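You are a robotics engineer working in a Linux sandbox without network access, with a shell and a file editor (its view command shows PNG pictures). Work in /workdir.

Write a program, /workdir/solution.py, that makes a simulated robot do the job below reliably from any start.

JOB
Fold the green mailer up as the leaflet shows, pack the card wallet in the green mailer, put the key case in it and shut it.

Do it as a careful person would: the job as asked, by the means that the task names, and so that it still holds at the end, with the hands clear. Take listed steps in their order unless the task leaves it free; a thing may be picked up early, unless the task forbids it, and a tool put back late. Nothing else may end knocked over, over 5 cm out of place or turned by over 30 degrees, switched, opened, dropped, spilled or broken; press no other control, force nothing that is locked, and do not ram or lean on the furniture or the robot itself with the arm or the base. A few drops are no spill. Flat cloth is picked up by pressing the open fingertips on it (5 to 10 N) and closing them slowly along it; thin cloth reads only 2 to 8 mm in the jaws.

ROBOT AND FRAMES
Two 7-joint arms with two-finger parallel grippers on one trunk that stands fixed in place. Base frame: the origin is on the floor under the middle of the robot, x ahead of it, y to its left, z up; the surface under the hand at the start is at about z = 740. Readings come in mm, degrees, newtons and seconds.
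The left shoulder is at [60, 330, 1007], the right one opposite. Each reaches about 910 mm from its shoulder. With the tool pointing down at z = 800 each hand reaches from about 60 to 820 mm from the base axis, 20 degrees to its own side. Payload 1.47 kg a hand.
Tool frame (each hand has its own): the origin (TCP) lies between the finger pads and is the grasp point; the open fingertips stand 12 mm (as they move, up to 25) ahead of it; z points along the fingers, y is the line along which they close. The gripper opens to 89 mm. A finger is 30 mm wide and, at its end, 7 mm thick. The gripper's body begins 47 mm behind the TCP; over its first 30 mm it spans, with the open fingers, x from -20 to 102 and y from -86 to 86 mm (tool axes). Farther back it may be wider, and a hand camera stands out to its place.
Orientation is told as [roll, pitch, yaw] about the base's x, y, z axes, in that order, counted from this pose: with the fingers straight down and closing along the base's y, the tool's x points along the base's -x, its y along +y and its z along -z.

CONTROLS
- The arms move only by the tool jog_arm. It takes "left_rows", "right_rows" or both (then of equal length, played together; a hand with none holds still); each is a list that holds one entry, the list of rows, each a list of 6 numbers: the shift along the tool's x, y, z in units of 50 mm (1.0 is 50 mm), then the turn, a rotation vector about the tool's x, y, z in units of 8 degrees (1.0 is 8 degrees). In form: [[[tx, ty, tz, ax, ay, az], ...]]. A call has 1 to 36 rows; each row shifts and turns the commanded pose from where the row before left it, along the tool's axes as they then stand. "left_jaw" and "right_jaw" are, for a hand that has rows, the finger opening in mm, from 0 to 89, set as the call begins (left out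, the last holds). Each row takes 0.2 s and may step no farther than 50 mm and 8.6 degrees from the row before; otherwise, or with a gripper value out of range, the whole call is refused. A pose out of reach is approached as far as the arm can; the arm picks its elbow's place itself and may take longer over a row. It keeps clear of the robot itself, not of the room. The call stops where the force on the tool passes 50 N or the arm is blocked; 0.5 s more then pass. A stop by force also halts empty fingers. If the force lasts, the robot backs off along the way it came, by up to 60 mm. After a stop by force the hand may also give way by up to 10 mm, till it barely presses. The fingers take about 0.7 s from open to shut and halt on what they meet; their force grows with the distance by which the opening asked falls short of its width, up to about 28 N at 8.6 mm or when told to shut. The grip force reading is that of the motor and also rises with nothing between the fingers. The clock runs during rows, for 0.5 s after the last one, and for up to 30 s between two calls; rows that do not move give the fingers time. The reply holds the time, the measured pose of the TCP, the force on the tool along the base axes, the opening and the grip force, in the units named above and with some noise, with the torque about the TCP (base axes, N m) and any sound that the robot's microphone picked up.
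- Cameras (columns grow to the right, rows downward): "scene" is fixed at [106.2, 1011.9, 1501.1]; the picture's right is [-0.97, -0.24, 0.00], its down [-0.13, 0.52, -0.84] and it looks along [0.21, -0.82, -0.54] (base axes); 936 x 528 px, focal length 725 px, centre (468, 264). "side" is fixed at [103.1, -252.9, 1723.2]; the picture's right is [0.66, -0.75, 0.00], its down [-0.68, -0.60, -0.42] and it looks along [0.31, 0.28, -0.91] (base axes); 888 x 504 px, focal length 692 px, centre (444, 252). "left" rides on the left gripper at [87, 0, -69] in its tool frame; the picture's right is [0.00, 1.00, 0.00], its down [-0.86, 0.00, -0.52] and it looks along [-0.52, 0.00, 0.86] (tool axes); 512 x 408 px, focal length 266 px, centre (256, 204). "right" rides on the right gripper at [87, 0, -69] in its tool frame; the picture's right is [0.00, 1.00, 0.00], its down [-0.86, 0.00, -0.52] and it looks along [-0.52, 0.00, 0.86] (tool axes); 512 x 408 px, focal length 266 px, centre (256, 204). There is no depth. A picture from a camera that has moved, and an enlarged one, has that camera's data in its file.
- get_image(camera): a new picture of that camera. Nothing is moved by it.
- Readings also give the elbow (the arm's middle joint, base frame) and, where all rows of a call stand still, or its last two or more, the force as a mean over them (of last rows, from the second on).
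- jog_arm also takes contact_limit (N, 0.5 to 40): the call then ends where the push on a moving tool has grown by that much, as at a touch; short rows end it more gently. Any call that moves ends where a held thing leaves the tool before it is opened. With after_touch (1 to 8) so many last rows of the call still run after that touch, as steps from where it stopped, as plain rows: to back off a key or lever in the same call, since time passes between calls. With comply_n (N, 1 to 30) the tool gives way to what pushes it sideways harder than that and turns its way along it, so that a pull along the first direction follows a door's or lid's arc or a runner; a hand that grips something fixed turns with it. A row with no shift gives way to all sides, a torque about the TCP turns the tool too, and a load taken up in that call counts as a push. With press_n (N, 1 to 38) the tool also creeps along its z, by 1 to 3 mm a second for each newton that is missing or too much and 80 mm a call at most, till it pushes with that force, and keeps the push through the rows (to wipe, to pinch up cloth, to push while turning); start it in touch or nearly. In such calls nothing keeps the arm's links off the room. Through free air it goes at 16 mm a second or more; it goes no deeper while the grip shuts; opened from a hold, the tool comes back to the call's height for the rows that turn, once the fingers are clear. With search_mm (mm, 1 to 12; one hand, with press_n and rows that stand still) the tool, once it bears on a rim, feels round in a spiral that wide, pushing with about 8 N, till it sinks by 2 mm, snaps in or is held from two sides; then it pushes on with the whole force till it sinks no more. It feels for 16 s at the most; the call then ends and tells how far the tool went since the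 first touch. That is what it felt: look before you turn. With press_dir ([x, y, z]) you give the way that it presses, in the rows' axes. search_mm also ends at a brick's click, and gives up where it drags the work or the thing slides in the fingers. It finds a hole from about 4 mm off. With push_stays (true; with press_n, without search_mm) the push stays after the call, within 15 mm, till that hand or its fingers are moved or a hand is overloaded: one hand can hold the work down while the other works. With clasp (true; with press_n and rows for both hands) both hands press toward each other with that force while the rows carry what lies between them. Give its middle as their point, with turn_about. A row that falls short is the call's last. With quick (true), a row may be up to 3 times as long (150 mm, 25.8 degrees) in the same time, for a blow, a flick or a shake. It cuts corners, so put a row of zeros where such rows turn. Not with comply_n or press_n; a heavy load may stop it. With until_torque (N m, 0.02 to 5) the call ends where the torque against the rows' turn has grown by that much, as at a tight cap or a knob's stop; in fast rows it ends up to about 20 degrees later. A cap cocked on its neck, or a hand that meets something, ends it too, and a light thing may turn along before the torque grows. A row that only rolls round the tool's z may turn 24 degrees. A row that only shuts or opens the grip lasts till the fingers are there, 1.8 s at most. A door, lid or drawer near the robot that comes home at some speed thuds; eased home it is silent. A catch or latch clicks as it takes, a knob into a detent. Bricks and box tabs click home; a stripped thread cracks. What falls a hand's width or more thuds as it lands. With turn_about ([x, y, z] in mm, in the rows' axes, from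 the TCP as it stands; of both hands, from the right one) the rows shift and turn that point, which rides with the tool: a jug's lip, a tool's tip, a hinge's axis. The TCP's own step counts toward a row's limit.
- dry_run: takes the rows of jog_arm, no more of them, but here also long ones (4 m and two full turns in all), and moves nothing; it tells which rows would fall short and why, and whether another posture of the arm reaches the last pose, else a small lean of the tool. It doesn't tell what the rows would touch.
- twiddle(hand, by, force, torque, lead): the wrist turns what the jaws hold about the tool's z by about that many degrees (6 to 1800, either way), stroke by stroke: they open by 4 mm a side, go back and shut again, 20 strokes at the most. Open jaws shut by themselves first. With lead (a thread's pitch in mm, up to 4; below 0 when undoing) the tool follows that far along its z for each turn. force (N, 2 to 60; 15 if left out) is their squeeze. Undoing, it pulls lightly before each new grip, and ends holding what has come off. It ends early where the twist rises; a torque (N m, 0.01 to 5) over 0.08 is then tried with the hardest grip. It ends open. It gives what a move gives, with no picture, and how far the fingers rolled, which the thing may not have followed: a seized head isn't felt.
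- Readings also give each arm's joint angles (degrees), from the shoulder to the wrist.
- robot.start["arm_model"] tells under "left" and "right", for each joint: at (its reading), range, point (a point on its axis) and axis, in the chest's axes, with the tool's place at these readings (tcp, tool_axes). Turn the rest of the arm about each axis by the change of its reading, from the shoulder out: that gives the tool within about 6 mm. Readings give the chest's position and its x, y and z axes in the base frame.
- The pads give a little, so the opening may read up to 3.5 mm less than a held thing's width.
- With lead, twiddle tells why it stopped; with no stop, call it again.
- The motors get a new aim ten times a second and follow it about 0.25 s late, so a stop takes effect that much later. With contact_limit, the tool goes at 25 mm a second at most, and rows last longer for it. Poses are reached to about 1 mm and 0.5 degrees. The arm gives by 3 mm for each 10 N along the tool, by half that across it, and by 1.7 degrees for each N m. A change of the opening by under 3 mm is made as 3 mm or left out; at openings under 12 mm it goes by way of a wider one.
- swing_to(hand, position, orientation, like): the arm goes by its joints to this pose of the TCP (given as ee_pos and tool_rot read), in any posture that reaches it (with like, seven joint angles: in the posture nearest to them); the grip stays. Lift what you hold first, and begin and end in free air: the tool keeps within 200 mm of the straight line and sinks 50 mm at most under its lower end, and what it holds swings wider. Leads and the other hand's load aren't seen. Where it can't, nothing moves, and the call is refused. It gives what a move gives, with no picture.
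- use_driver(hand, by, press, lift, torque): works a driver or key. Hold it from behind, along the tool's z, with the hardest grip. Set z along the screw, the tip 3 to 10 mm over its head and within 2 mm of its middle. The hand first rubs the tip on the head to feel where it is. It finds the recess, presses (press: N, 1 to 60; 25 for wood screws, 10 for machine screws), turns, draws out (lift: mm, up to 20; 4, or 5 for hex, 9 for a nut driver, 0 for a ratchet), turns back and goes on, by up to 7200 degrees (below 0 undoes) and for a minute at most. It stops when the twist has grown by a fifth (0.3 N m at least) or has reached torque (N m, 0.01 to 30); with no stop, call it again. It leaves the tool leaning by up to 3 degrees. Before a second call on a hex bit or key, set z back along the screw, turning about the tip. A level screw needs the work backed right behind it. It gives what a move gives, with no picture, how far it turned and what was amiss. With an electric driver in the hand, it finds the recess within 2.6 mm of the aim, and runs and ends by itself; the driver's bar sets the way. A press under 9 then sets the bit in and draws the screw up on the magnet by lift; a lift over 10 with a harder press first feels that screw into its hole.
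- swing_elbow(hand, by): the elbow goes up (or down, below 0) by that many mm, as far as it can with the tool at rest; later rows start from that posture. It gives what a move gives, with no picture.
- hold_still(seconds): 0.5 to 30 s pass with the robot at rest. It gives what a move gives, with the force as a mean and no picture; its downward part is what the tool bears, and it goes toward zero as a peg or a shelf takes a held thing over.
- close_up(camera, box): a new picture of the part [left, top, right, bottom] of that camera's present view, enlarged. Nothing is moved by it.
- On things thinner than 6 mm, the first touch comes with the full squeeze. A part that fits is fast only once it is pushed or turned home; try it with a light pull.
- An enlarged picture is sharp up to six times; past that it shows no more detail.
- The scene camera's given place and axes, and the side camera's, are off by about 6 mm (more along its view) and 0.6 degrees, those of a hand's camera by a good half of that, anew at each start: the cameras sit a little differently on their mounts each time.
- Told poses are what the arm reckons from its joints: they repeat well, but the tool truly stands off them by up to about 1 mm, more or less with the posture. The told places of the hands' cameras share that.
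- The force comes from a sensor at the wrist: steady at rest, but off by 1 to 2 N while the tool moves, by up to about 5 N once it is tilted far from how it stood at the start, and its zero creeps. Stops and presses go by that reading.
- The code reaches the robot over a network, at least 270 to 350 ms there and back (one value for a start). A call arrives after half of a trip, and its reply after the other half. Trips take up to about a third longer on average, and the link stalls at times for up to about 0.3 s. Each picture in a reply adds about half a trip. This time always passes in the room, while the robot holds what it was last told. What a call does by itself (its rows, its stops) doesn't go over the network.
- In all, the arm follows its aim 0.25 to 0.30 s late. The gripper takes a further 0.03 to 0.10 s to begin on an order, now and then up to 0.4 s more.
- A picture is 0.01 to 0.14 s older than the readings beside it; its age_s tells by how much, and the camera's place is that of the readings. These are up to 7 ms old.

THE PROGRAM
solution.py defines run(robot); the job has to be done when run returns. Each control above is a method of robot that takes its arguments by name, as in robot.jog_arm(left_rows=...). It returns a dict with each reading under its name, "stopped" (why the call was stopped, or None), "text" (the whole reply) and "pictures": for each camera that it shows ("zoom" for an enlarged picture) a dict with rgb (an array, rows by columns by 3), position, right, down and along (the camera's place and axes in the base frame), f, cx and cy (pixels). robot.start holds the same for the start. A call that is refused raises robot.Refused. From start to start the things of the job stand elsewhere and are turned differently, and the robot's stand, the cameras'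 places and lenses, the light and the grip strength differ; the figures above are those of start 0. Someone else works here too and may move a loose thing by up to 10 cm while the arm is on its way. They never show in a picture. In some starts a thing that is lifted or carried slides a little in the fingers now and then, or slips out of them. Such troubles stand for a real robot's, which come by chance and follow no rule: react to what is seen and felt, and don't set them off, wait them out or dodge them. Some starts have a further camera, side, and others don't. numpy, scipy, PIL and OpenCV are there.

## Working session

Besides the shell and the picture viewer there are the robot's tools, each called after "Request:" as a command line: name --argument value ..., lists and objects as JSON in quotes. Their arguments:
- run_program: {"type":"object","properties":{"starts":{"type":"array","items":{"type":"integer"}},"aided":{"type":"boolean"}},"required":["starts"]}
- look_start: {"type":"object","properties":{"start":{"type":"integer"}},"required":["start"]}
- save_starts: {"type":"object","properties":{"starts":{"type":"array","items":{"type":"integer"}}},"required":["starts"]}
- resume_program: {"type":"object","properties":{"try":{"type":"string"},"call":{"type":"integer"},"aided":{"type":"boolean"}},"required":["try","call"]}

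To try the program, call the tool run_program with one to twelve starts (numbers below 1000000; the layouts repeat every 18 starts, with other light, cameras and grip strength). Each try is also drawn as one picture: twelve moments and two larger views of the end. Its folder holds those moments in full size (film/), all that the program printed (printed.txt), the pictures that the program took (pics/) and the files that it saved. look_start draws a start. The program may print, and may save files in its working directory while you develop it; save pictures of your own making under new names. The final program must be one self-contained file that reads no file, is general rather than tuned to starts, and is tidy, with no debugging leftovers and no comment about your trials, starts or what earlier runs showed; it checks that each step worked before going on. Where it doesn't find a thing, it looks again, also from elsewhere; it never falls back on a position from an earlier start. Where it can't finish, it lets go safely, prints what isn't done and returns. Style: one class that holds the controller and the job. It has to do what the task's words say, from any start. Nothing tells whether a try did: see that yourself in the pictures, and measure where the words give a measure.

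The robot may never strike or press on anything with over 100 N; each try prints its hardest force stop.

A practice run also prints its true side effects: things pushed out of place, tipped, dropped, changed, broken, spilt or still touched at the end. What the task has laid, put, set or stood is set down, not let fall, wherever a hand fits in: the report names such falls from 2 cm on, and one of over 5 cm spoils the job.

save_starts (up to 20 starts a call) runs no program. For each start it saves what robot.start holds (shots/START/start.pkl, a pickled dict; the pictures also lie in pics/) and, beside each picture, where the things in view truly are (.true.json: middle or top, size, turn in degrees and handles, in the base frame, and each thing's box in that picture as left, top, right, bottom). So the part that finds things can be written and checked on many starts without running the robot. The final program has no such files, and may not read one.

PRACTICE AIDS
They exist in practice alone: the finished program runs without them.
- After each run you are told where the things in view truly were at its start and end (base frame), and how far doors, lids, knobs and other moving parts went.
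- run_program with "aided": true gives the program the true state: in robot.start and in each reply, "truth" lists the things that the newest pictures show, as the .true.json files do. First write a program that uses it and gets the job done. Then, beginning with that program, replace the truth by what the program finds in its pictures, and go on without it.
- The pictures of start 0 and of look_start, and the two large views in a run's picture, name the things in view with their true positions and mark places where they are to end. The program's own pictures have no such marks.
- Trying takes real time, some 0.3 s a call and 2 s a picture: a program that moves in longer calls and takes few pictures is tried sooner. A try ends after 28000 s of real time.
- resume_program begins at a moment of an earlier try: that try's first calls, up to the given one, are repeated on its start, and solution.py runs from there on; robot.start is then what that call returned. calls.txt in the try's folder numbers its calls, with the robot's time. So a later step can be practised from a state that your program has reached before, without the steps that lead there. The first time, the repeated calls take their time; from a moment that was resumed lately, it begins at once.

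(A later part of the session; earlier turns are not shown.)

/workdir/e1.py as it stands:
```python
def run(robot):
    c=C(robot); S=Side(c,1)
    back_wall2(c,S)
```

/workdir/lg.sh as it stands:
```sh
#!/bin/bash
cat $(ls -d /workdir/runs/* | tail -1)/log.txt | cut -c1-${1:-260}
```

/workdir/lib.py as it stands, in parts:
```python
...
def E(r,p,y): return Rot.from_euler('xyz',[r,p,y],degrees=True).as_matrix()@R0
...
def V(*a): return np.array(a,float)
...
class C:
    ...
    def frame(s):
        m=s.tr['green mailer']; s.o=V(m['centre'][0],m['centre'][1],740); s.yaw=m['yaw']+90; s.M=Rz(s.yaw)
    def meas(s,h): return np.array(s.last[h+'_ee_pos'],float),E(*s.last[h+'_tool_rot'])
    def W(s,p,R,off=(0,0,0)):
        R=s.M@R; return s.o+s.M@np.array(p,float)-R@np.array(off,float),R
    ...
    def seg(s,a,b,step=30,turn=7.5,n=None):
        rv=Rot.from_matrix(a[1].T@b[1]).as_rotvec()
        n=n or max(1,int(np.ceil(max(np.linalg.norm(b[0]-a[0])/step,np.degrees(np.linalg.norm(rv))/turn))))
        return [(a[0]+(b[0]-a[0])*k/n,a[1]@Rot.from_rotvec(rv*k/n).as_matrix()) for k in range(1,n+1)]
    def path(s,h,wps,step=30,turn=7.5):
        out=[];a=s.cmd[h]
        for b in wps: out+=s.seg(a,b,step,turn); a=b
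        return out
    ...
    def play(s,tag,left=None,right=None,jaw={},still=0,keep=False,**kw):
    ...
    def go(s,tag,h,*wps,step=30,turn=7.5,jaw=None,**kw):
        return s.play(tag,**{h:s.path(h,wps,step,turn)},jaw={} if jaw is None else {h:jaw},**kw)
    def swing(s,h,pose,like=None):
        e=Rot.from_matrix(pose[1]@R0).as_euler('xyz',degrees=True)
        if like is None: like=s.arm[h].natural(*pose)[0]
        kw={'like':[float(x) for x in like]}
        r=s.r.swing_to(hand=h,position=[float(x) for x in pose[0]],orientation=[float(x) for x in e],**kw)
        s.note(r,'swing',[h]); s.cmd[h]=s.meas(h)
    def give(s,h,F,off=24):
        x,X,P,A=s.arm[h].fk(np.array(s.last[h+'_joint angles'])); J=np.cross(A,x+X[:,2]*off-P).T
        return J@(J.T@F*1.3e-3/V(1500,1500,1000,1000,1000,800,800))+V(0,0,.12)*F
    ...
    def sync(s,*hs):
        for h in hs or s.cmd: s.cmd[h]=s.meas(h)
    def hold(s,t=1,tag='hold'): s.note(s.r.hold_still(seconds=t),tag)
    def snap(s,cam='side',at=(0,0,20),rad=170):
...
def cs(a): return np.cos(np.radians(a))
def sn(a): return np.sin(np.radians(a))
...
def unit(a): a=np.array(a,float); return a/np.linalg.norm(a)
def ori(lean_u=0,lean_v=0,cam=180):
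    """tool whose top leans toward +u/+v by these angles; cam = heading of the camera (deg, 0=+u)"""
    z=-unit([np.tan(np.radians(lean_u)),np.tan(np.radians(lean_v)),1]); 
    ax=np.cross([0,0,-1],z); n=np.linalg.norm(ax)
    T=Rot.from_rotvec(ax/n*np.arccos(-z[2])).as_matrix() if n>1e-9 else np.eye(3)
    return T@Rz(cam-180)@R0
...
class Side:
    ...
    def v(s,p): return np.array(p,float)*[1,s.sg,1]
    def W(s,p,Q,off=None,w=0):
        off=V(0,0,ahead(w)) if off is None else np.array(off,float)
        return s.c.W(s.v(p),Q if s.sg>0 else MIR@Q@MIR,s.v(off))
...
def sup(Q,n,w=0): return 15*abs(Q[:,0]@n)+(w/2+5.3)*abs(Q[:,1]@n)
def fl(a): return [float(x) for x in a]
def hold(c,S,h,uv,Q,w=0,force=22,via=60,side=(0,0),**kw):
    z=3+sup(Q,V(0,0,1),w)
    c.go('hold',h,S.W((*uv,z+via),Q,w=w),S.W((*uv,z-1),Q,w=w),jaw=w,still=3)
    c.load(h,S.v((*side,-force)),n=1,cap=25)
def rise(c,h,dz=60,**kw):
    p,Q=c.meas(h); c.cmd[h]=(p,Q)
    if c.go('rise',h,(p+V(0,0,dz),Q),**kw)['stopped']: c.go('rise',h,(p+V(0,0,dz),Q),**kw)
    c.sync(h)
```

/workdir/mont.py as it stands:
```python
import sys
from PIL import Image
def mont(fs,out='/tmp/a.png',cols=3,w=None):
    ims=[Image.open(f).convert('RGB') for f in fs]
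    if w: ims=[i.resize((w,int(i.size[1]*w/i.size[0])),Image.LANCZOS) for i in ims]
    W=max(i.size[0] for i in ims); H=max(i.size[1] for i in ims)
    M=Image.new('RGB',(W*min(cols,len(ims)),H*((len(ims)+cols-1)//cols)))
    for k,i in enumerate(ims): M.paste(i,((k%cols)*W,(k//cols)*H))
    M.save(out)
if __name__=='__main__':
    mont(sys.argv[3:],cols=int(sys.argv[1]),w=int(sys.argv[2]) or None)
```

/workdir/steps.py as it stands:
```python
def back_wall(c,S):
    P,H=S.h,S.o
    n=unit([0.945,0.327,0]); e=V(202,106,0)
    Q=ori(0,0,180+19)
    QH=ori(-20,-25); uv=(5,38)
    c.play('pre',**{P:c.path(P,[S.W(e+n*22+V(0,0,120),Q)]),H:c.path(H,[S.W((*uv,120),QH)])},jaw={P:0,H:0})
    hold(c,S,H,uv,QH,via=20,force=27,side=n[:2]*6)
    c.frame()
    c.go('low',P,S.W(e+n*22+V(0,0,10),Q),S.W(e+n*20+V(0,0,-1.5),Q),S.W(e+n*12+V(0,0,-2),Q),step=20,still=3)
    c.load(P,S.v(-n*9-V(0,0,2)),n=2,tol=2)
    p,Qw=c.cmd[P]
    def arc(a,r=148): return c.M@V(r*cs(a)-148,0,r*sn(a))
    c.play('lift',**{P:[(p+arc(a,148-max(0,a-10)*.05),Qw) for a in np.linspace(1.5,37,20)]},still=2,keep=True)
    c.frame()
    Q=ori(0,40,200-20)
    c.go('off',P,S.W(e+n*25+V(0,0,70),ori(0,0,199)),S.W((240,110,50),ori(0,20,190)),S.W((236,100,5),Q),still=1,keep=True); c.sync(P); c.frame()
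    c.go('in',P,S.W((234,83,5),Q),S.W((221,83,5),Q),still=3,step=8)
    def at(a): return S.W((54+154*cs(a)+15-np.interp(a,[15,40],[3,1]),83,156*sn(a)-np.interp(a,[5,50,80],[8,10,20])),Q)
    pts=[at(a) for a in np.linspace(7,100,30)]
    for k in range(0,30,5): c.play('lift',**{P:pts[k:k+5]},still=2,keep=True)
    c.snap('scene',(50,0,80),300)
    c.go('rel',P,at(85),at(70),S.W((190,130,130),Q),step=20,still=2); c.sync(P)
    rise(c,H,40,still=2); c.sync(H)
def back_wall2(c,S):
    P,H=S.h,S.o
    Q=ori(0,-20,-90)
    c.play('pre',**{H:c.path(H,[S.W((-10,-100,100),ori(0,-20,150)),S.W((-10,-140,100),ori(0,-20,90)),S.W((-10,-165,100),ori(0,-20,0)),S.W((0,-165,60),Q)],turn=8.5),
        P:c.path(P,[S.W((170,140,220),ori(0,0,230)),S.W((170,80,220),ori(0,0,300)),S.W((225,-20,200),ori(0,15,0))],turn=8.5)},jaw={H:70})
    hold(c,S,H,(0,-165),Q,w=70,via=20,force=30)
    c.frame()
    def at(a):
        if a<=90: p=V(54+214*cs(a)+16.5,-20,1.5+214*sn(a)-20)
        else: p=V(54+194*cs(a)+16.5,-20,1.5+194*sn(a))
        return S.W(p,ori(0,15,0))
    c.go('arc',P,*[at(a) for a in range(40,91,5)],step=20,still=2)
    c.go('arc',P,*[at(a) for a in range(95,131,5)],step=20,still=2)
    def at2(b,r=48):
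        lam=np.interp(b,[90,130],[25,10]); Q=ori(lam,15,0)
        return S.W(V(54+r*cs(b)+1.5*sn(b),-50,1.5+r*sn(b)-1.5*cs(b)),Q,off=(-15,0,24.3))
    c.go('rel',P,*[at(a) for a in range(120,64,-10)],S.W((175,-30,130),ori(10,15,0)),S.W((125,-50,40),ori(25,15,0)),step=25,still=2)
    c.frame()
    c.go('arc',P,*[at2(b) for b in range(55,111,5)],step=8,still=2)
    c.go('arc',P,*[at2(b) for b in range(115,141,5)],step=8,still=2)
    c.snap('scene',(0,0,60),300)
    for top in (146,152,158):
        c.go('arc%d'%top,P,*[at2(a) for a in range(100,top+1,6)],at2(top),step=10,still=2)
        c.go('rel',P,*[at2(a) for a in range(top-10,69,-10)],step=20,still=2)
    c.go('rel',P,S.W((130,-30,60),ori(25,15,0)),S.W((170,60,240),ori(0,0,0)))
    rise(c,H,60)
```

```bash
cd /workdir; ./lg.sh
```

```text
1 pre t=56 | l [225.  -13.7 223.7] F[-0.4  0.5 -0.3] w0 | r [  -0.4 -172.9   83.3] F[-0.2  0.   0.9] w70 || L16 B38 lw1
2 hold t=58 | r [   0.3 -170.6   25.6] F[ 0.2 -0.2  2.8] w70 || L16 B38 lw1
3 load t=60 | r [  -2.9 -170.4   24.1] F[ 3.1  4.5 17. ] w72 || L16 B38 lw1
4 arc t=65 | l [ 70.6 -13.2 219.5] F[ 0.2  0.5 -0.3] w0 || T1 L25 lw1 B72
5 arc t=68 | l [-54.6 -13.6 174.3] F[0.1 0.6 0.2] w0 || T1 L31 lw1 B108
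6 rel t=73 | l [142.1 -40.   69.4] F[6.8 6.2 8.7] w0 || L82 T-6 rfe1 rbe1 lw1 lbe1 box[-2.  -2.   0.5]0
7 arc t=77 | l [ 72.4 -43.8  78.5] F[10.2  2.6 15.3] w0 || L111 B57 rbe1 rfe1 T-4 lw1 lbe1 box[-3.  -0.9  0.5]1
   SHORT left [12.   1.  13.3] [0.9, 39.1, 36.1, 97.5, -1.3, 53.9, 33.4]
8 arc t=80 | l [ 38.1 -48.2  67.4] F[ 5.   4.2 37.8] w0 || L140 rw-9 B61 rbe1 rfe1 T-10 lw-9 lbe1 box[-3.  -0.9 -0.5]1
9 snap scene ri0 rt-0 ro0 L140 rw-10 B61 rbe1 rfe1 T-11 F-0 lw-10 lbe1
10 arc146 t=84 | l [ 35.4 -49.1  63.9] F[ 4.7  3.3 37.2] w0 || rw-16 L143 B59 rbe1 rfe1 T-13 lw-16 lbe1 box[-3.  -0.9 -0.5]1
   SHORT left [ 1.6 -5.  13.7] [1.1, 32.4, 36.7, 111.9, -0.9, 39.8, 34.5]
11 rel t=87 | l [ 80.3 -47.6  52. ] F[ 0.9 -3.8 25.4] w0 || rw-24 L146 B2 rbe1 T-6 rfe1 lw-24 lbe1 box[-3.  -0.9 -0.5]1
   SHORT left [-10.4  -2.8 -11. ] [5.2, 52.7, 33.3, 78.6, 0.0, 71.0, 32.0]
12 arc152 t=90 | l [ 51.4 -42.4  61.3] F[16.4 -0.7 36.8] w0 STOP stopped in row 13 (left hand): the arm was blocked; the commanded pose is n || L144 rw-27 B30 rbe1 T-6 rfe1 lw-27 lbe1 box[-8.  -0.9 -0.5]2
13 rel t=93 | l [ 94.  -45.   59.3] F[0.2 0.1 0.4] w0 || L128 rw-12 B19 rbe1 rfe1 T-6 lw-12 lbe1 box[-8.  -0.9 -0.5]2
14 arc158 t=95 | l [ 65.5 -45.4  64.7] F[0.3 0.3 1.1] w0 STOP stopped in row 5 (right hand): the held thing left the tool; the commanded  || rw-12 L133 B28 rbe1 rfe1 T-6 lw-12 lbe1 box[-19.   -0.7  -0.5]5
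15 rel t=98 | l [ 89.6 -44.8  63.3] F[ 0.3 -0.  -0.2] w0 || rw-12 L98 rbe1 B21 rfe1 T-6 lw-12 lbe1 box[-37.1  -4.4   0.5]8
16 rel t=101 | l [170.   60.3 263.6] F[-0.1 -0.7 -0.3] w0 || rbe1 rfe1 rw-12 B21 T-6 L89 lw-12 lbe1 box[-37.1  -3.4   0.5]8
17 rise t=102 | r [  -3.8 -171.7   85.2] F[0.  0.2 0.8] w70 || rw-12 rbe1 rfe1 L89 T-6 B21 lw-12 box[-37.1  -3.4   0.5]8
```

```bash
cd /workdir; ls runs/020*/film; python3 mont.py 2 640 runs/020*/film/0[4-7]*.png
```

```text
00_0s.png
01_5s.png
02_17s.png
03_25s.png
04_36s.png
05_43s.png
06_56s.png
07_65s.png
08_80s.png
09_87s.png
10_98s.png
11_102s.png
```

View /tmp/a.png

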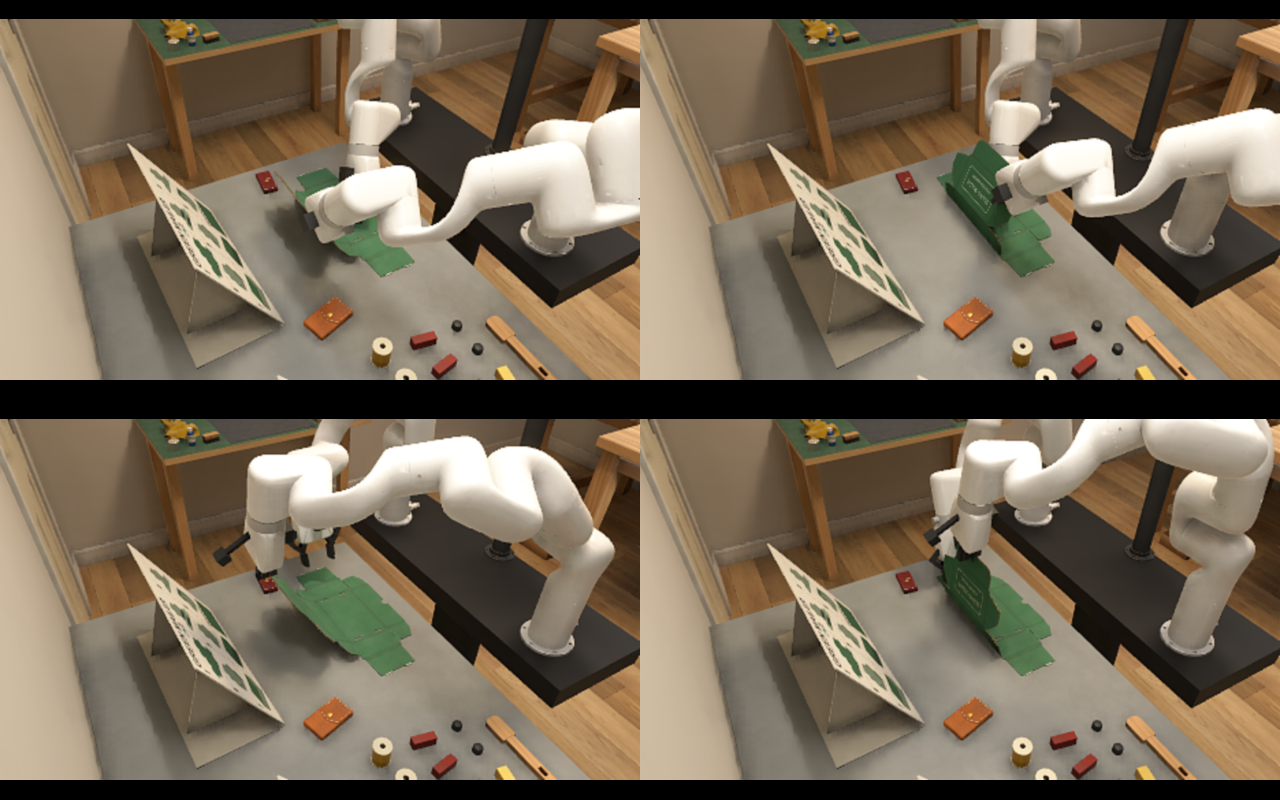

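```bash
cd /workdir; python3 - <<'E'
s=open('steps.py').read()
s=s.replace("    c.go('arc',P,*[at(a) for a in range(95,131,5)],step=20,still=2)\n","    c.go('arc',P,*[at(a) for a in range(95,146,5)],step=20,still=2)\n    c.go('arc',P,at(150),at(155),step=20,still=2)\n    c.go('arc',P,at(160),step=20,still=2)\n")
s=s.replace("lam=np.interp(b,[90,130],[25,10])","lam=np.interp(b,[80,130],[18,10])")
s=s.replace("    c.go('rel',P,*[at(a) for a in range(120,64,-10)],S.W((175,-30,130),ori(10,15,0)),S.W((125,-50,40),ori(25,15,0)),step=25,still=2)\n    c.frame()\n    c.go('arc',P,*[at2(b) for b in range(55,111,5)]",
"    c.go('rel',P,*[at(a) for a in range(150,69,-10)],step=35,still=2)\n    c.go('down',P,S.W((145,-50,42),ori(12,15,0)),step=25,still=2)\n    assert c.ang.get('B',99)>60\n    c.frame()\n    c.go('arc',P,*[at2(b) for b in range(65,111,5)]")
s=s.replace("S.W((130,-30,60),ori(25,15,0)),S.W((170,60,240),ori(0,0,0))","S.W((130,-30,60),ori(15,15,0)),S.W((150,60,240),ori(0,0,0))")
open('steps.py','w').write(s)
E
cat lib.py steps.py e1.py > solution.py
```

```text
(no output)
```

Request:
resume_program --try "019_start13" --call 20 --aided true

```text
start 13: the program ran to its end; ended at 110 s after 21 calls; force stops 0; side effects: none; picture: runs/021_start13/film.png
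truly, at the start (base frame, mm): green mailer middle [447.0, 29.0, 741.0], turned -90.0 degrees; card wallet middle [654.0, 285.0, 748.0], turned 105.0 degrees; green mailer inside top [451.0, 29.0, 743.0], turned -90.0 degrees; key case middle [582.0, -198.0, 748.0], turned -7.0 degrees; thread reel middle [610.0, 415.0, 764.0], turned -90.0 degrees; green mailer right inner wall middle [449.0, -155.0, 741.0], turned to 0.0 degrees (shut 90.0, open 0.0); leather jaw cover middle [515.0, 425.0, 751.0], turned -102.0 degrees; green mailer right back ear middle [530.0, -81.0, 741.0], turned to 0.0 degrees (shut 90.0, open 0.0); green mailer right wall top middle [449.0, -123.0, 741.0], turned to 0.0 degrees (shut 90.0, open 0.0); green mailer right lid wing middle [613.0, -70.0, 741.0], turned to 0.0 degrees (shut 90.0, open 0.0); thread reel middle [610.0, 490.0, 764.0], turned -90.0 degrees; green mailer right outer wall middle [448.0, -91.0, 741.0], turned to -0.0 degrees (shut 90.0, open 0.0); leather jaw cover middle [515.0, 490.0, 751.0], turned -82.0 degrees; pin knob middle [430.0, 428.0, 749.0], turned 90.0 degrees; green mailer left inner wall middle [446.0, 213.0, 741.0], turned to 0.0 degrees (shut 90.0, open 0.0); pin knob middle [430.0, 490.0, 749.0], turned 90.0 degrees
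truly, at the end (base frame, mm): green mailer middle [441.0, 24.0, 742.0], turned -89.0 degrees; card wallet middle [654.0, 285.0, 748.0], turned 105.0 degrees; green mailer inside top [445.0, 24.0, 743.0], turned -89.0 degrees; key case middle [582.0, -198.0, 748.0], turned -7.0 degrees; green mailer right inner wall middle [444.0, -160.0, 741.0], turned to 0.1 degrees (shut 90.0, open 0.0); green mailer right wall top middle [443.0, -129.0, 742.0], turned to -0.1 degrees (shut 90.0, open 0.0); green mailer right lid wing middle [494.0, -76.0, 851.0], turned to -0.0 degrees (shut 90.0, open 0.0); green mailer right outer wall middle [443.0, -96.0, 742.0], turned to 0.0 degrees (shut 90.0, open 0.0); green mailer right back ear middle [500.0, -87.0, 769.0], turned to -0.8 degrees (shut 90.0, open 0.0); green mailer right front ear middle [361.0, -89.0, 742.0], turned to 0.2 degrees (shut 90.0, open 0.0); green mailer tuck flap middle [478.0, 24.0, 927.0], turned to 1.4 degrees (shut 90.0, open 0.0); green mailer lid middle [492.0, 24.0, 851.0], turned to 16.9 degrees (shut 90.0, open 0.0); green mailer back wall middle [498.0, 25.0, 770.0], turned to 83.4 degrees (shut 90.0, open 0.0); green mailer left lid wing middle [490.0, 125.0, 851.0], turned to 1.4 degrees (shut 90.0, open 0.0); green mailer front wall middle [358.0, 23.0, 742.0], turned to 0.0 degrees (shut 90.0, open 0.0); green mailer left back ear middle [497.0, 136.0, 769.0], turned to -0.8 degrees (shut 90.0, open 0.0)
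truly, parts that move: green mailer right inner wall turns from 90 (shut) to 0 (open) degrees: 0 at the start, 0 to 0.2 on the way, 0.1 at the end; green mailer right back ear turns from 90 (shut) to 0 (open) degrees: 0 at the start, -9.5 to 0 on the way, -0.8 at the end; green mailer right wall top turns from 90 (shut) to 0 (open) degrees: 0 at the start, -0.2 to 0 on the way, -0.1 at the end; green mailer right lid wing turns from 90 (shut) to 0 (open) degrees: 0 at the start, 0 to 0 on the way, -0 at the end; green mailer right outer wall turns from 90 (shut) to 0 (open) degrees: -0 at the start, -0 to -0 on the way, 0 at the end; green mailer left inner wall turns from 90 (shut) to 0 (open) degrees: 0 at the start, 0 to 0 on the way, -0 at the end; green mailer back wall turns from 90 (shut) to 0 (open) degrees: 37.9 at the start, 37.9 to 142 on the way, 83.4 at the end; green mailer front wall turns from 90 (shut) to 0 (open) degrees: 0 at the start, 0 to 0 on the way, 0 at the end
```

```bash
cd /workdir; ./lg.sh
```

```text
1 pre t=57 | l [225.  -13.2 223.8] F[-0.2  0.7 -0.4] w0 | r [  -0.6 -172.8   83.1] F[-0.4  0.1  0.5] w70 || L16 B38 lw1
2 hold t=59 | r [  -0.1 -170.8   25.6] F[0.4 0.2 2.4] w70 || L16 B38 lw1
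3 load t=60 | r [  -2.6 -170.5   24.1] F[ 3.   3.5 17.3] w73 || L16 B38 lw1
4 arc t=65 | l [ 70.8 -13.5 219.4] F[ 0.4  0.7 -0.4] w0 || L25 lw1 B72
5 arc t=68 | l [-88.4 -13.4 136.9] F[-0.1  0.1  0.2] w0 || T1 L31 lw1 B123
6 arc t=70 | l [-105.6  -14.4  107.7] F[0.4 0.4 0. ] w0 || T1 L30 lw1 B134
7 arc t=71 | l [-111.9  -14.2   92.3] F[0.5 0.4 0.3] w0 || T2 rbe-1 L34 lw1 B136
8 rel t=75 | l [143.9 -13.5 206.4] F[ 0.   0.4 -0.5] w0 || T2 rbe-1 L18 lw1 B73 lbe-1
9 down t=77 | l [149.5 -44.   65.3] F[ 0.1  0.1 -0.9] w0 || rbe-1 L18 B73 T2 lw1 lbe-1
10 arc t=82 | l [ 59.9 -44.4  67.1] F[ 1.3 -0.3 -0.7] w0 || B109 rbe-1 L17 T2 lw1 lbe-1
11 arc t=84 | l [ 38.9 -44.4  56.5] F[2.7 1.  2.4] w0 || B136 rbe-2 L17 T2 lbe-2 lw1
12 snap scene ri0 rt-0 ro0 B136 rbe-2 L17 rw-0 rfe0 F0 T2 lbe-2 lw1
13 arc146 t=88 | l [ 37.4 -44.5  54.4] F[3.7 1.7 6.1] w0 || B139 rbe-5 L17 T2 lbe-5 lw1
14 rel t=91 | l [ 88.6 -45.2  65.5] F[-0.2 -0.1 -0.7] w0 || B80 L17 rbe-1 T2 lw1 lbe-1
15 arc152 t=94 | l [ 36.3 -44.6  53.3] F[ 3.4  2.5 11.4] w0 || B141 rbe-7 L17 lbe-7 T2 lw1
16 rel t=97 | l [ 92.  -45.   64.3] F[-0.3 -0.3 -0.6] w0 || B82 L17 rbe-1 T1 lw1 lbe-1
17 arc158 t=101 | l [ 35.8 -44.9  52. ] F[ 3.9  4.  16.3] w0 || B142 rbe-10 L17 lbe-10 T1 lw1
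18 rel t=104 | l [ 87.7 -45.1  66.3] F[-0.5 -0.1 -0.6] w0 || B84 L17 rbe-1 T1 lw1 lbe-1
19 rel t=108 | l [150.5  59.4 263.7] F[-0.  -0.6  0. ] w0 || rbe-1 T1 B84 lw1 L17 lbe-1
20 rise t=109 | r [  -7.8 -173.3   74.2] F[-0.1  0.   0.2] w70 STOP stopped in row 2 (right hand): the held thing left the tool; the commanded  || rbe-1 T1 L17 lw1 B83 lbe-1 box[-2.  -1.   0.5]0
21 rise t=110 | r [  -4.  -170.8   84.5] F[-0.  -0.1  0.3] w70 || rbe-1 T1 L17 B83 lw1 lbe-1 box[-2.  -1.   0.5]0
```

```bash
cd /workdir; sed -n 20,45p runs/021*/calls.txt | tr '\n' ';'; cat > e1.py <<'E'
def run(robot):
    c=C(robot); S=Side(c,1); P=L
    def at(a):
        if a<=90: p=V(54+214*cs(a)+16.5,-20,1.5+214*sn(a)-20)
        else: p=V(54+194*cs(a)+16.5,-20,1.5+194*sn(a))
        return S.W(p,ori(0,15,0))
    def cyc(lo,n):
        for k in range(n):
            c.go('cyc',P,*[at(a) for a in list(range(lo,161,10))+list(range(150,lo-1,-10))],step=40)
    def rel(): c.go('rel',P,*[at(a) for a in range(110,69,-10)],step=40,still=2)
    def up(): c.go('up',P,*[at(a) for a in range(80,111,10)],step=40)
    up(); cyc(120,1); rel()
    up(); cyc(120,3); rel()
    up(); cyc(110,1); rel()
    up(); cyc(110,1); rel()
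    up(); c.go('hold',P,*[at(a) for a in range(120,161,10)],step=40); c.hold(20); c.go('hold',P,*[at(a) for a in range(150,111,-10)],step=40); rel()
E
cat lib.py steps.py e1.py > solution.py
```

```text
20 48.4 s jog_arm;21 56.7 s jog_arm;22 58.7 s jog_arm;23 60.5 s jog_arm;24 64.8 s jog_arm;25 68.3 s jog_arm;26 69.9 s jog_arm;27 71.3 s jog_arm;28 74.8 s jog_arm;29 77.2 s jog_arm;30 81.7 s jog_arm;31 84.1 s jog_arm;32 84.4 s close_up;33 88.2 s jog_arm;34 90.9 s jog_arm;35 94.5 s jog_arm;36 97.4 s jog_arm;37 101.2 s jog_arm;38 104.1 s jog_arm;39 107.5 s jog_arm;40 108.7 s jog_arm;41 109.7 s jog_arm;
```

Request:
resume_program --try "021_start13" --call 28 --aided true

```text
start 13: the program ran to its end; ended at 138 s after 19 calls; force stops 0; side effects: mailer right inner is still touched; picture: runs/022_start13/film.png
truly, at the start (base frame, mm): green mailer middle [447.0, 29.0, 741.0], turned -90.0 degrees; card wallet middle [654.0, 285.0, 748.0], turned 105.0 degrees; green mailer inside top [451.0, 29.0, 743.0], turned -90.0 degrees; key case middle [582.0, -198.0, 748.0], turned -7.0 degrees; thread reel middle [610.0, 415.0, 764.0], turned -90.0 degrees; green mailer right inner wall middle [449.0, -155.0, 741.0], turned to 0.0 degrees (shut 90.0, open 0.0); leather jaw cover middle [515.0, 425.0, 751.0], turned -102.0 degrees; green mailer right back ear middle [530.0, -81.0, 741.0], turned to 0.0 degrees (shut 90.0, open 0.0); green mailer right wall top middle [449.0, -123.0, 741.0], turned to 0.0 degrees (shut 90.0, open 0.0); green mailer right lid wing middle [613.0, -70.0, 741.0], turned to 0.0 degrees (shut 90.0, open 0.0); thread reel middle [610.0, 490.0, 764.0], turned -90.0 degrees; green mailer right outer wall middle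 [448.0, -91.0, 741.0], turned to -0.0 degrees (shut 90.0, open 0.0); leather jaw cover middle [515.0, 490.0, 751.0], turned -82.0 degrees; pin knob middle [430.0, 428.0, 749.0], turned 90.0 degrees; green mailer left inner wall middle [446.0, 213.0, 741.0], turned to 0.0 degrees (shut 90.0, open 0.0); pin knob middle [430.0, 490.0, 749.0], turned 90.0 degrees
truly, at the end (base frame, mm): green mailer middle [443.0, 25.0, 742.0], turned -89.0 degrees; card wallet middle [654.0, 285.0, 748.0], turned 105.0 degrees; green mailer inside top [447.0, 25.0, 743.0], turned -89.0 degrees; key case middle [582.0, -198.0, 748.0], turned -7.0 degrees; green mailer right inner wall middle [446.0, -160.0, 741.0], turned to 0.2 degrees (shut 90.0, open 0.0); green mailer right wall top middle [445.0, -128.0, 741.0], turned to -0.2 degrees (shut 90.0, open 0.0); green mailer right outer wall middle [445.0, -95.0, 742.0], turned to 0.0 degrees (shut 90.0, open 0.0); green mailer right back ear middle [504.0, -86.0, 769.0], turned to -1.3 degrees (shut 90.0, open 0.0); green mailer right front ear middle [363.0, -88.0, 742.0], turned to 0.2 degrees (shut 90.0, open 0.0); green mailer tuck flap middle [485.0, 25.0, 927.0], turned to 1.5 degrees (shut 90.0, open 0.0); green mailer right lid wing middle [499.0, -75.0, 851.0], turned to -0.0 degrees (shut 90.0, open 0.0); green mailer lid middle [498.0, 25.0, 851.0], turned to 17.8 degrees (shut 90.0, open 0.0); green mailer left lid wing middle [496.0, 126.0, 851.0], turned to 1.4 degrees (shut 90.0, open 0.0); green mailer back wall middle [502.0, 25.0, 770.0], turned to 81.2 degrees (shut 90.0, open 0.0); green mailer front wall middle [360.0, 23.0, 742.0], turned to 0.0 degrees (shut 90.0, open 0.0); green mailer left back ear middle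 [500.0, 137.0, 769.0], turned to -1.3 degrees (shut 90.0, open 0.0)
truly, parts that move: green mailer right inner wall turns from 90 (shut) to 0 (open) degrees: 0 at the start, 0 to 0.2 on the way, 0.2 at the end; green mailer right back ear turns from 90 (shut) to 0 (open) degrees: 0 at the start, -2.3 to 0 on the way, -1.3 at the end; green mailer right wall top turns from 90 (shut) to 0 (open) degrees: 0 at the start, -0.2 to 0 on the way, -0.2 at the end; green mailer right lid wing turns from 90 (shut) to 0 (open) degrees: 0 at the start, 0 to 0 on the way, -0 at the end; green mailer right outer wall turns from 90 (shut) to 0 (open) degrees: -0 at the start, -0 to -0 on the way, 0 at the end; green mailer left inner wall turns from 90 (shut) to 0 (open) degrees: 0 at the start, 0 to 0 on the way, -0 at the end; green mailer back wall turns from 90 (shut) to 0 (open) degrees: 37.9 at the start, 37.9 to 136.2 on the way, 81.2 at the end; green mailer front wall turns from 90 (shut) to 0 (open) degrees: 0 at the start, 0 to 0 on the way, 0 at the end
```

```bash
cd /workdir; ./lg.sh
```

```text
1 up t=77 | l [  3.9 -13.3 207.3] F[-0.2  0.5 -0.5] w0 || T2 rbe-1 L19 lw1 B97 lbe-1
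2 cyc t=79 | l [-26.7 -13.2 192.9] F[-0.3  0.8 -0.3] w0 || T2 rbe-1 L22 lw1 B105 lbe-1
3 rel t=82 | l [143.8 -13.9 206.9] F[ 0.2  0.8 -0.4] w0 || T2 rbe-1 L18 lw1 B74 lbe-1
4 up t=83 | l [  4.3 -13.3 207.2] F[ 0.   0.6 -0.3] w0 || T2 rbe-1 L19 lw1 B96 lbe-1
5 cyc t=86 | l [-26.6 -12.7 193.1] F[-0.5  0.8 -0.3] w0 || T2 rbe-1 L22 lw1 B105 lbe-1
6 cyc t=89 | l [-26.3 -13.  193.5] F[-0.3  0.5 -0.5] w0 || T2 rbe-1 L22 lw1 B104 lbe-1
7 cyc t=91 | l [-26.4 -12.4 193.2] F[-0.2  0.5 -0.5] w0 || T2 rbe-1 L22 lw1 B105 lbe-1
8 rel t=94 | l [143.8 -13.3 206.3] F[ 0.1  0.5 -0.4] w0 || T2 rbe-1 L18 lw1 B76 lbe-1
9 up t=95 | l [  3.7 -13.2 207. ] F[-0.1  0.3 -0.2] w0 || T2 rbe-1 L19 lw1 B97 lbe-1
10 cyc t=99 | l [  3.3 -14.4 207.9] F[-0.3  0.  -0.1] w0 || T2 rbe-1 L20 lw1 B96 lbe-1
11 rel t=102 | l [142.8 -14.5 206.7] F[-0.2  0.3 -0.5] w0 || rbe-1 T2 L18 lw1 B76 lbe-1
12 up t=104 | l [  3.3 -13.9 206.9] F[-0.1  0.5 -0.1] w0 || T2 rbe-1 L19 lw1 B97 lbe-1
13 cyc t=107 | l [  4.2 -13.5 207.2] F[ 0.1  0.4 -0.2] w0 || T2 rbe-1 L20 lw1 B96 lbe-1
14 rel t=109 | l [143.4 -14.1 206.4] F[ 0.1  0.3 -0.5] w0 || rbe-1 T2 L18 lw1 B77 lbe-1
15 up t=111 | l [  3.6 -13.7 207. ] F[-0.3  0.3 -0.2] w0 || T2 rbe-1 L19 lw1 B97 lbe-1
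16 hold t=113 | l [-111.6  -13.7   91.5] F[0.  1.  0.7] w0 || T2 rbe-2 L34 lw1 B136
17 hold t=134 | l [-111.7  -14.    91.6] F[-0.5  0.4  0.6] w0 | r [  -3.5 -171.    23.8] F[ 1.2  2.6 17.9] w72 || T2 rbe-2 L34 lw1 B136
18 hold t=135 | l [-26.6 -13.3 193.2] F[-0.4  0.5 -0.1] w0 || T2 rbe-1 L21 lw1 B105 lbe-1
19 rel t=138 | l [143.  -13.9 206.3] F[ 0.1  0.1 -0.4] w0 || rbe-1 T2 L18 lw1 B81 lbe-1
```

```bash
cd /workdir
python3 - <<'E'
s=open('lib.py').read()
a=s.index("def hold(c,S"); b=s.index("def rise")
s=s[:a]+'''def hold(c,S,h,uv,Q,w=0,force=25,via=60,side=(0,0),**kw):
    z=3+sup(Q,V(0,0,1),w)
    c.go('hold',h,S.W((*uv,z+via),Q,w=w),S.W((*uv,z-1),Q,w=w),jaw=w)
    d=c.give(h,V(0,0,-1)); d=unit(d/-d[2]*[.5,.5,1]+c.M@S.v((*side,0))*.2); p,Qw=c.cmd[h]
    c.play('press',**{h:c.seg((p,Qw),(p+d*force*.35,Qw),n=3)},still=6,press_n=float(-force*d[2]),press_dir=fl(Qw.T@d),push_stays=True)
'''+s[b:]
open('lib.py','w').write(s)
s=open('steps.py').read()
s=s.replace("QH=ori(-20,-25); uv=(5,38)","QH=ori(-20,-25); uv=(10,40)").replace("side=n[:2]*6","side=n[:2]")
s='''def front_wall(c,S):
    P,H=S.o,S.h; v=-24
    QH=ori(28,15,90); Q=ori()
    c.play('pre',**{P:c.path(P,[S.W((-133,v,100),Q)]),H:c.path(H,[S.W((28,v,100),QH)])},jaw={P:0,H:0})
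    hold(c,S,H,(28,v),QH,via=20,force=30,side=(-1,0))
    c.frame()
    c.go('low',P,S.W((-133,v,10),Q),S.W((-131,v,-.7),Q),S.W((-125,v,-.7),Q),step=20)
    kw=dict(press_n=15,press_dir=fl(c.cmd[P][1].T@c.M@V(1,0,0)),push_stays=True); p,Qw=c.cmd[P]
    def arc(a): return c.M@V(57*(1-cs(a)),0,57*sn(a))
    c.play('lift',**{P:[(p,Qw)]*8+[(p+arc(a),Qw) for a in np.linspace(2,38,19)]},still=2,**kw)
    c.frame()
    c.go('off',P,S.W((-131,v,30),Q),S.W((-133,v,1),Q),still=2,keep=True); c.sync(P); c.frame()
    def at(a,pre=0):
        if a<=90: p=V(-54-57*cs(a)-1.5*sn(a),v,max(1,57*sn(a)-np.interp(a,[50,80],[14,10])))
        else: p=V(-54-47*cs(a)-1.5*sn(a),v,1.5+47*sn(a)-1.5*cs(a))
        return S.W(p+V(pre-15,0,0),Q)
    c.go('in',P,at(15,6),still=2,step=8,keep=True)
    for aa in np.split(np.linspace(18,135,30),6): c.play('arc',**{P:[at(a,np.interp(a,[15,60,100],[6,3,1])) for a in aa]},still=2,keep=True)
    p,Qw=at(143,1)
    c.go('over',P,(p,Qw),(p-V(0,0,3),Qw),step=3,still=2); c.hold(15)
    c.go('rel',P,*[at(a) for a in range(130,59,-10)],step=12,still=2)
    c.play('up',**{h:c.path(h,[(c.meas(h)[0]+V(0,0,90),c.meas(h)[1])]) for h in(P,H)},still=2); c.sync(); c.frame()
'''+s
s=s.replace("    c.go('arc',P,at(150),at(155),step=20,still=2)\n    c.go('arc',P,at(160),step=20,still=2)\n","    c.go('arc',P,at(150),step=20,still=2); c.hold(3)\n")
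a=s.index("    for top in (146"); b=s.index("    c.go('rel',P,S.W((130,-30,60)")
s=s[:a]+'''    c.go('over',P,at2(150),at2(158),step=4,still=2); c.hold(15)
    c.go('rel',P,*[at2(a) for a in range(140,69,-10)],step=20,still=2)
'''+s[b:]
s=s.replace("    c.snap('scene',(0,0,60),300)\n","").replace("    c.snap('scene',(50,0,80),300)\n","")
s=s.replace("    for k in range(0,30,5): c.play('lift',**{P:pts[k:k+5]},still=2,keep=True)","    c.play('lift',**{P:pts},still=2,keep=True)")
s=s.replace("S.v(-n*9-V(0,0,2))","S.v(-n*10-V(0,0,2))")
open('steps.py','w').write(s)
E
cat > e1.py <<'E'
def run(robot):
    c=C(robot); S=Side(c,1)
    c.swing(L,(V(480,200,1000),E(0,0,0))); c.swing(R,(V(480,-200,1000),E(0,0,0)))
    front_wall(c,S); back_wall(c,S); back_wall2(c,S)
E
cat lib.py steps.py e1.py > solution.py
```

```text
(no output)
```

Request:
run_program --starts '[13]' --aided true

```text
start 13: the program crashed; ended at 129 s after 40 calls; force stops 0; side effects: mailer lid is still touched; mailer right inner is still touched; picture: runs/023_start13/film.png
truly, at the start (base frame, mm): green mailer middle [447.0, 29.0, 741.0], turned -90.0 degrees; card wallet middle [654.0, 285.0, 748.0], turned 105.0 degrees; green mailer inside top [451.0, 29.0, 743.0], turned -90.0 degrees; key case middle [582.0, -198.0, 748.0], turned -7.0 degrees; thread reel middle [610.0, 415.0, 764.0], turned -90.0 degrees; green mailer right inner wall middle [449.0, -155.0, 741.0], turned to 0.0 degrees (shut 90.0, open 0.0); leather jaw cover middle [515.0, 425.0, 751.0], turned -102.0 degrees; green mailer right back ear middle [530.0, -81.0, 741.0], turned to 0.0 degrees (shut 90.0, open 0.0); green mailer right wall top middle [449.0, -123.0, 741.0], turned to 0.0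 degrees (shut 90.0, open 0.0); green mailer right lid wing middle [613.0, -70.0, 741.0], turned to 0.0 degrees (shut 90.0, open 0.0); thread reel middle [610.0, 490.0, 764.0], turned -90.0 degrees; green mailer right outer wall middle [448.0, -91.0, 741.0], turned to -0.0 degrees (shut 90.0, open 0.0); leather jaw cover middle [515.0, 490.0, 751.0], turned -82.0 degrees; pin knob middle [430.0, 428.0, 749.0], turned 90.0 degrees; green mailer left inner wall middle [446.0, 213.0, 741.0], turned to 0.0 degrees (shut 90.0, open 0.0); pin knob middle [430.0, 490.0, 749.0], turned 90.0 degrees
truly, at the end (base frame, mm): green mailer middle [494.0, 30.0, 742.0], turned -88.0 degrees; card wallet middle [654.0, 285.0, 748.0], turned 105.0 degrees; green mailer inside top [498.0, 30.0, 743.0], turned -88.0 degrees; key case middle [582.0, -198.0, 748.0], turned -7.0 degrees; green mailer right inner wall middle [502.0, -154.0, 741.0], turned to 0.3 degrees (shut 90.0, open 0.0); green mailer right wall top middle [501.0, -122.0, 741.0], turned to -0.3 degrees (shut 90.0, open 0.0); green mailer right outer wall middle [499.0, -90.0, 741.0], turned to -0.0 degrees (shut 90.0, open 0.0); green mailer lid middle [652.0, 37.0, 775.0], turned to 19.3 degrees (shut 90.0, open 0.0); green mailer right lid wing middle [656.0, -64.0, 776.0], turned to -0.0 degrees (shut 90.0, open 0.0); green mailer tuck flap middle [720.0, 40.0, 812.0], turned to -1.3 degrees (shut 90.0, open 0.0); green mailer back wall middle [577.0, 34.0, 746.0], turned to 9.0 degrees (shut 90.0, open 0.0); green mailer right front ear middle [417.0, -84.0, 742.0], turned to -0.0 degrees (shut 90.0, open 0.0); green mailer right back ear middle [580.0, -77.0, 746.0], turned to 0.0 degrees (shut 90.0, open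 0.0); green mailer left lid wing middle [648.0, 137.0, 776.0], turned to 1.4 degrees (shut 90.0, open 0.0); green mailer left back ear middle [571.0, 145.0, 746.0], turned to 0.0 degrees (shut 90.0, open 0.0); green mailer front wall middle [412.0, 27.0, 742.0], turned to 0.2 degrees (shut 90.0, open 0.0)
truly, parts that move: green mailer right inner wall turns from 90 (shut) to 0 (open) degrees: 0 at the start, 0 to 0.3 on the way, 0.3 at the end; green mailer right back ear turns from 90 (shut) to 0 (open) degrees: 0 at the start, 0 to 0 on the way, 0 at the end; green mailer right wall top turns from 90 (shut) to 0 (open) degrees: 0 at the start, -0.3 to 0 on the way, -0.3 at the end; green mailer right lid wing turns from 90 (shut) to 0 (open) degrees: 0 at the start, 0 to 0 on the way, -0 at the end; green mailer right outer wall turns from 90 (shut) to 0 (open) degrees: -0 at the start, -0 to -0 on the way, -0 at the end; green mailer left inner wall turns from 90 (shut) to 0 (open) degrees: 0 at the start, 0 to 0 on the way, -0 at the end; green mailer left wall top turns from 90 (shut) to 0 (open) degrees: 0 at the start, 0 to 0 on the way, -0 at the end; green mailer left outer wall turns from 90 (shut) to 0 (open) degrees: -0 at the start, -0 to -0 on the way, 0 at the end
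Traceback (most recent call last):
  File "solution.py", line 242, in run
    front_wall(c,S); back_wall(c,S); back_wall2(c,S)
                                     ~~~~~~~~~~^^^^^
  File "solution.py", line 231, in back_wall2
    assert c.ang.get('B',99)>60
           ^^^^^^^^^^^^^^^^^^^^
AssertionError
```

```bash
cd /workdir; ./lg.sh 200
```

```text
1 swing t=3 | l [ 33.  171.  259.3] F[ 0.2  0.2 -0.2] w89 || 
2 swing t=5 | r [  33.3 -229.4  260.3] F[0.1 0.  0. ] w89 || 
3 pre t=10 | l [ 37.6  20.6 149.4] F[-0.2  0.1 -0.1] w0 | r [-133.8  -24.   123.6] F[ 0.2 -0.1  0. ] w0 TXT left hand out of reach, approached as far as the arm can: row 11 (row 11: joint 7 at its end
   SHORT left [-1.5 39.  28.5] [156.8, -112.2, -54.4, 97.1, -82.9, 119.4, -175.4]
4 hold t=12 | l [ 37.7  20.6 146.3] F[-0.3  0.3 -0.7] w0 TXT left hand out of reach, approached as far as the arm can: row 1 (row 1: joint 2, 7 at its end (1 is at the shoulder); short by 23.0 mm and 
   SHORT left [ -1.4  39.  117.5] [159.1, -115.8, -50.3, 97.2, -86.2, 122.7, -175.3]
5 press t=13 | l [ 34.2  21.5 137.9] F[-0.3  0.3 -0.6] w0 TXT left hand out of reach, approached as far as the arm can: row 1 (row 1: joint 2, 7 at its end (1 is at the shoulder); short by 0.0 mm and 
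6 low t=15 | r [-125.7  -23.4   24.4] F[-2.6  0.   4.4] w0 || 
7 lift t=21 | r [-32.7 -24.2  58.5] F[ 0.1 -0.1  0.1] w0 ||  box[36.   1.   0.5]2
8 off t=24 | r [-128.   -24.3   25.5] F[ 0.3 -0.1 -0.4] w0 || 
9 in t=25 | r [-118.3  -24.1   25.2] F[-1.  -0.2 -0.2] w0 ||  box[ 8.  -0.3  0.5]0
10 arc t=27 | r [-111.5  -24.2   42.5] F[ 0.3 -0.2  0. ] w0 ||  box[12.  -0.4  0.5]0
11 arc t=30 | r [-99.9 -23.9  57. ] F[ 0.2 -0.1 -0.1] w0 ||  box[12.  -0.4  0.5]0
12 arc t=32 | r [-82.9 -24.2  68.4] F[ 0.2 -0.1 -0. ] w0 ||  box[12.  -0.4  0.5]0
13 arc t=34 | r [-64.8 -24.3  72.5] F[ 0.2 -0.   0. ] w0 ||  box[12.  -0.4  0.5]0
14 arc t=36 | r [-51.3 -23.4  69.9] F[-6.5 -0.9  2.6] w0 ||  box[12.  -0.4  0.5]0
15 arc t=39 | r [-40.9 -21.7  62.8] F[-15.8  -3.8   7.5] w0 ||  box[12.  -0.4  0.5]0
16 over t=41 | r [-34.9 -25.9  52.1] F[-10.7  -5.9   3.8] w0 ||  box[12.  -0.4  0.5]0
17 hold t=56 | l [  0.1  25.6 123.1] F[10.8  5.9 -4.5] w0 | r [-34.9 -25.9  52.1] F[-10.8  -5.9   3.9] w0 ||  box[12.  -0.4  0.5]0
18 rel t=60 | r [-98.3 -24.3  61.6] F[-0.1 -0.3  0. ] w0 ||  box[12.  -0.4  0.5]0
19 up t=62 | l [ -8.9  23.3 199.8] F[-0.2 -0.1 -0.8] w0 | r [-97.7 -24.7 152.3] F[-0.  -0.1  0.2] w0 ||  box[12.  -0.4  0.5]0
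   SHORT left [ -3.7   1.4 -14.2] [152.4, -100.6, -59.5, 96.6, -69.9, 113.0, -173.0]
20 pre t=65 | l [222.6 112.4 144.5] F[-0.1 -0.6 -0.1] w0 | r [  3.   29.8 140.7] F[-0.4  0.5  0.9] w0 || 
21 hold t=67 | r [ 2.7 30.7 30.1] F[0.  0.2 2.5] w0 || 
22 press t=70 | r [ 2.4 30.3 28.4] F[-7.7 -6.  29.4] w0 || 
23 low t=73 | l [214.8 111.3  24.5] F[ 5.9 -0.5  1.5] w0 || 
24 load t=74 | l [214.7 111.2  24.6] F[8.1 3.9 3.5] w0 || 
25 load t=76 | l [214.7 111.2  24.6] F[8.9 3.6 1.9] w0 || 
26 lift t=82 | l [180.7 106.4 111.1] F[-0.1 -0.2 -0.2] w0 || L4 T-1
27 off t=84 | l [235.5 115.6  23.2] F[ 0.   1.1 -1.1] w0 || T-1 L4
28 in t=87 | l [223.6  99.6  25.9] F[ 6.6  0.6 -0.5] w0 || T-1 L5
29 lift t=94 | l [ 42.5  99.5 153.8] F[4.4 0.7 0.4] w0 || lw6 B64 L59 T-2
30 rel t=97 | l [190.1 145.5 149.6] F[-0.1  1.2 -1. ] w0 || B26 lw1 L28 T-1
31 rise t=99 | r [ 1.4 27.8 52.4] F[-0.4  0.3  0.9] w0 || B26 lw1 L28 T-1
   SHORT right [ -1.  -2. -16.] [21.6, 28.3, 18.6, 127.9, -2.6, -4.4, -143.3]
32 pre t=104 | l [197.1  33.5 233. ] F[-0.3  0.2 -0.2] w0 | r [  -9.2 -167.1  122.9] F[-0.  -0.1  0.4] w70 TXT left hand out of reach, approached as far as the arm can: row 22 (row 22: joint 1 at its 
   SHORT left [-29.5  46.2   9.5] [175.8, -69.3, -92.0, 41.0, -67.3, 100.8, 12.0]
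   SHORT right [-9.4  5.9 40.1] [-4.3, 6.9, 22.2, 130.2, 26.1, 41.1, -28.2]
33 hold t=108 | r [   1.  -170.4   25.6] F[-0.8  0.3  4.4] w71 || T-1 L28 lw1 B26
34 press t=112 | r [  -0.2 -169.6   23.3] F[-4.7  0.7 32.8] w74 || T-1 L28 lw1 B26
35 arc t=113 | l [208.2  20.8 204.6] F[-0.1  0.  -0.1] w0 TXT left hand out of reach, approached as far as the arm can: row 2 (row 2: joint 1 at its end (1 is at the shoulder); short by 3.0 mm and 1.0
   SHORT left [136.4  39.3 -14.4] [175.2, -72.1, -92.7, 42.9, -67.4, 95.6, 21.8]
36 arc t=118 | l [-88.5 -12.9 137.1] F[-0.4  0.1 -0.5] w0 || B26 L28
37 arc t=119 | l [-97.7 -13.2 122.4] F[-0.4  0.1 -0.4] w0 || B26 L28
38 hold t=123 | l [-97.6 -13.2 122.5] F[-0.4  0.3 -0.3] w0 | r [   0.7 -168.6   23.3] F[-4.7  0.7 31.6] w74 || B26 L28
39 rel t=127 | l [144.  -13.6 205.7] F[ 0.   0.2 -0.3] w0 || T-1 L28 lw1 B26
40 down t=129 | l [149.5 -44.2  64.4] F[-0.6 -0.3 -0.1] w0 || L19 T-1 B9 lw1
```

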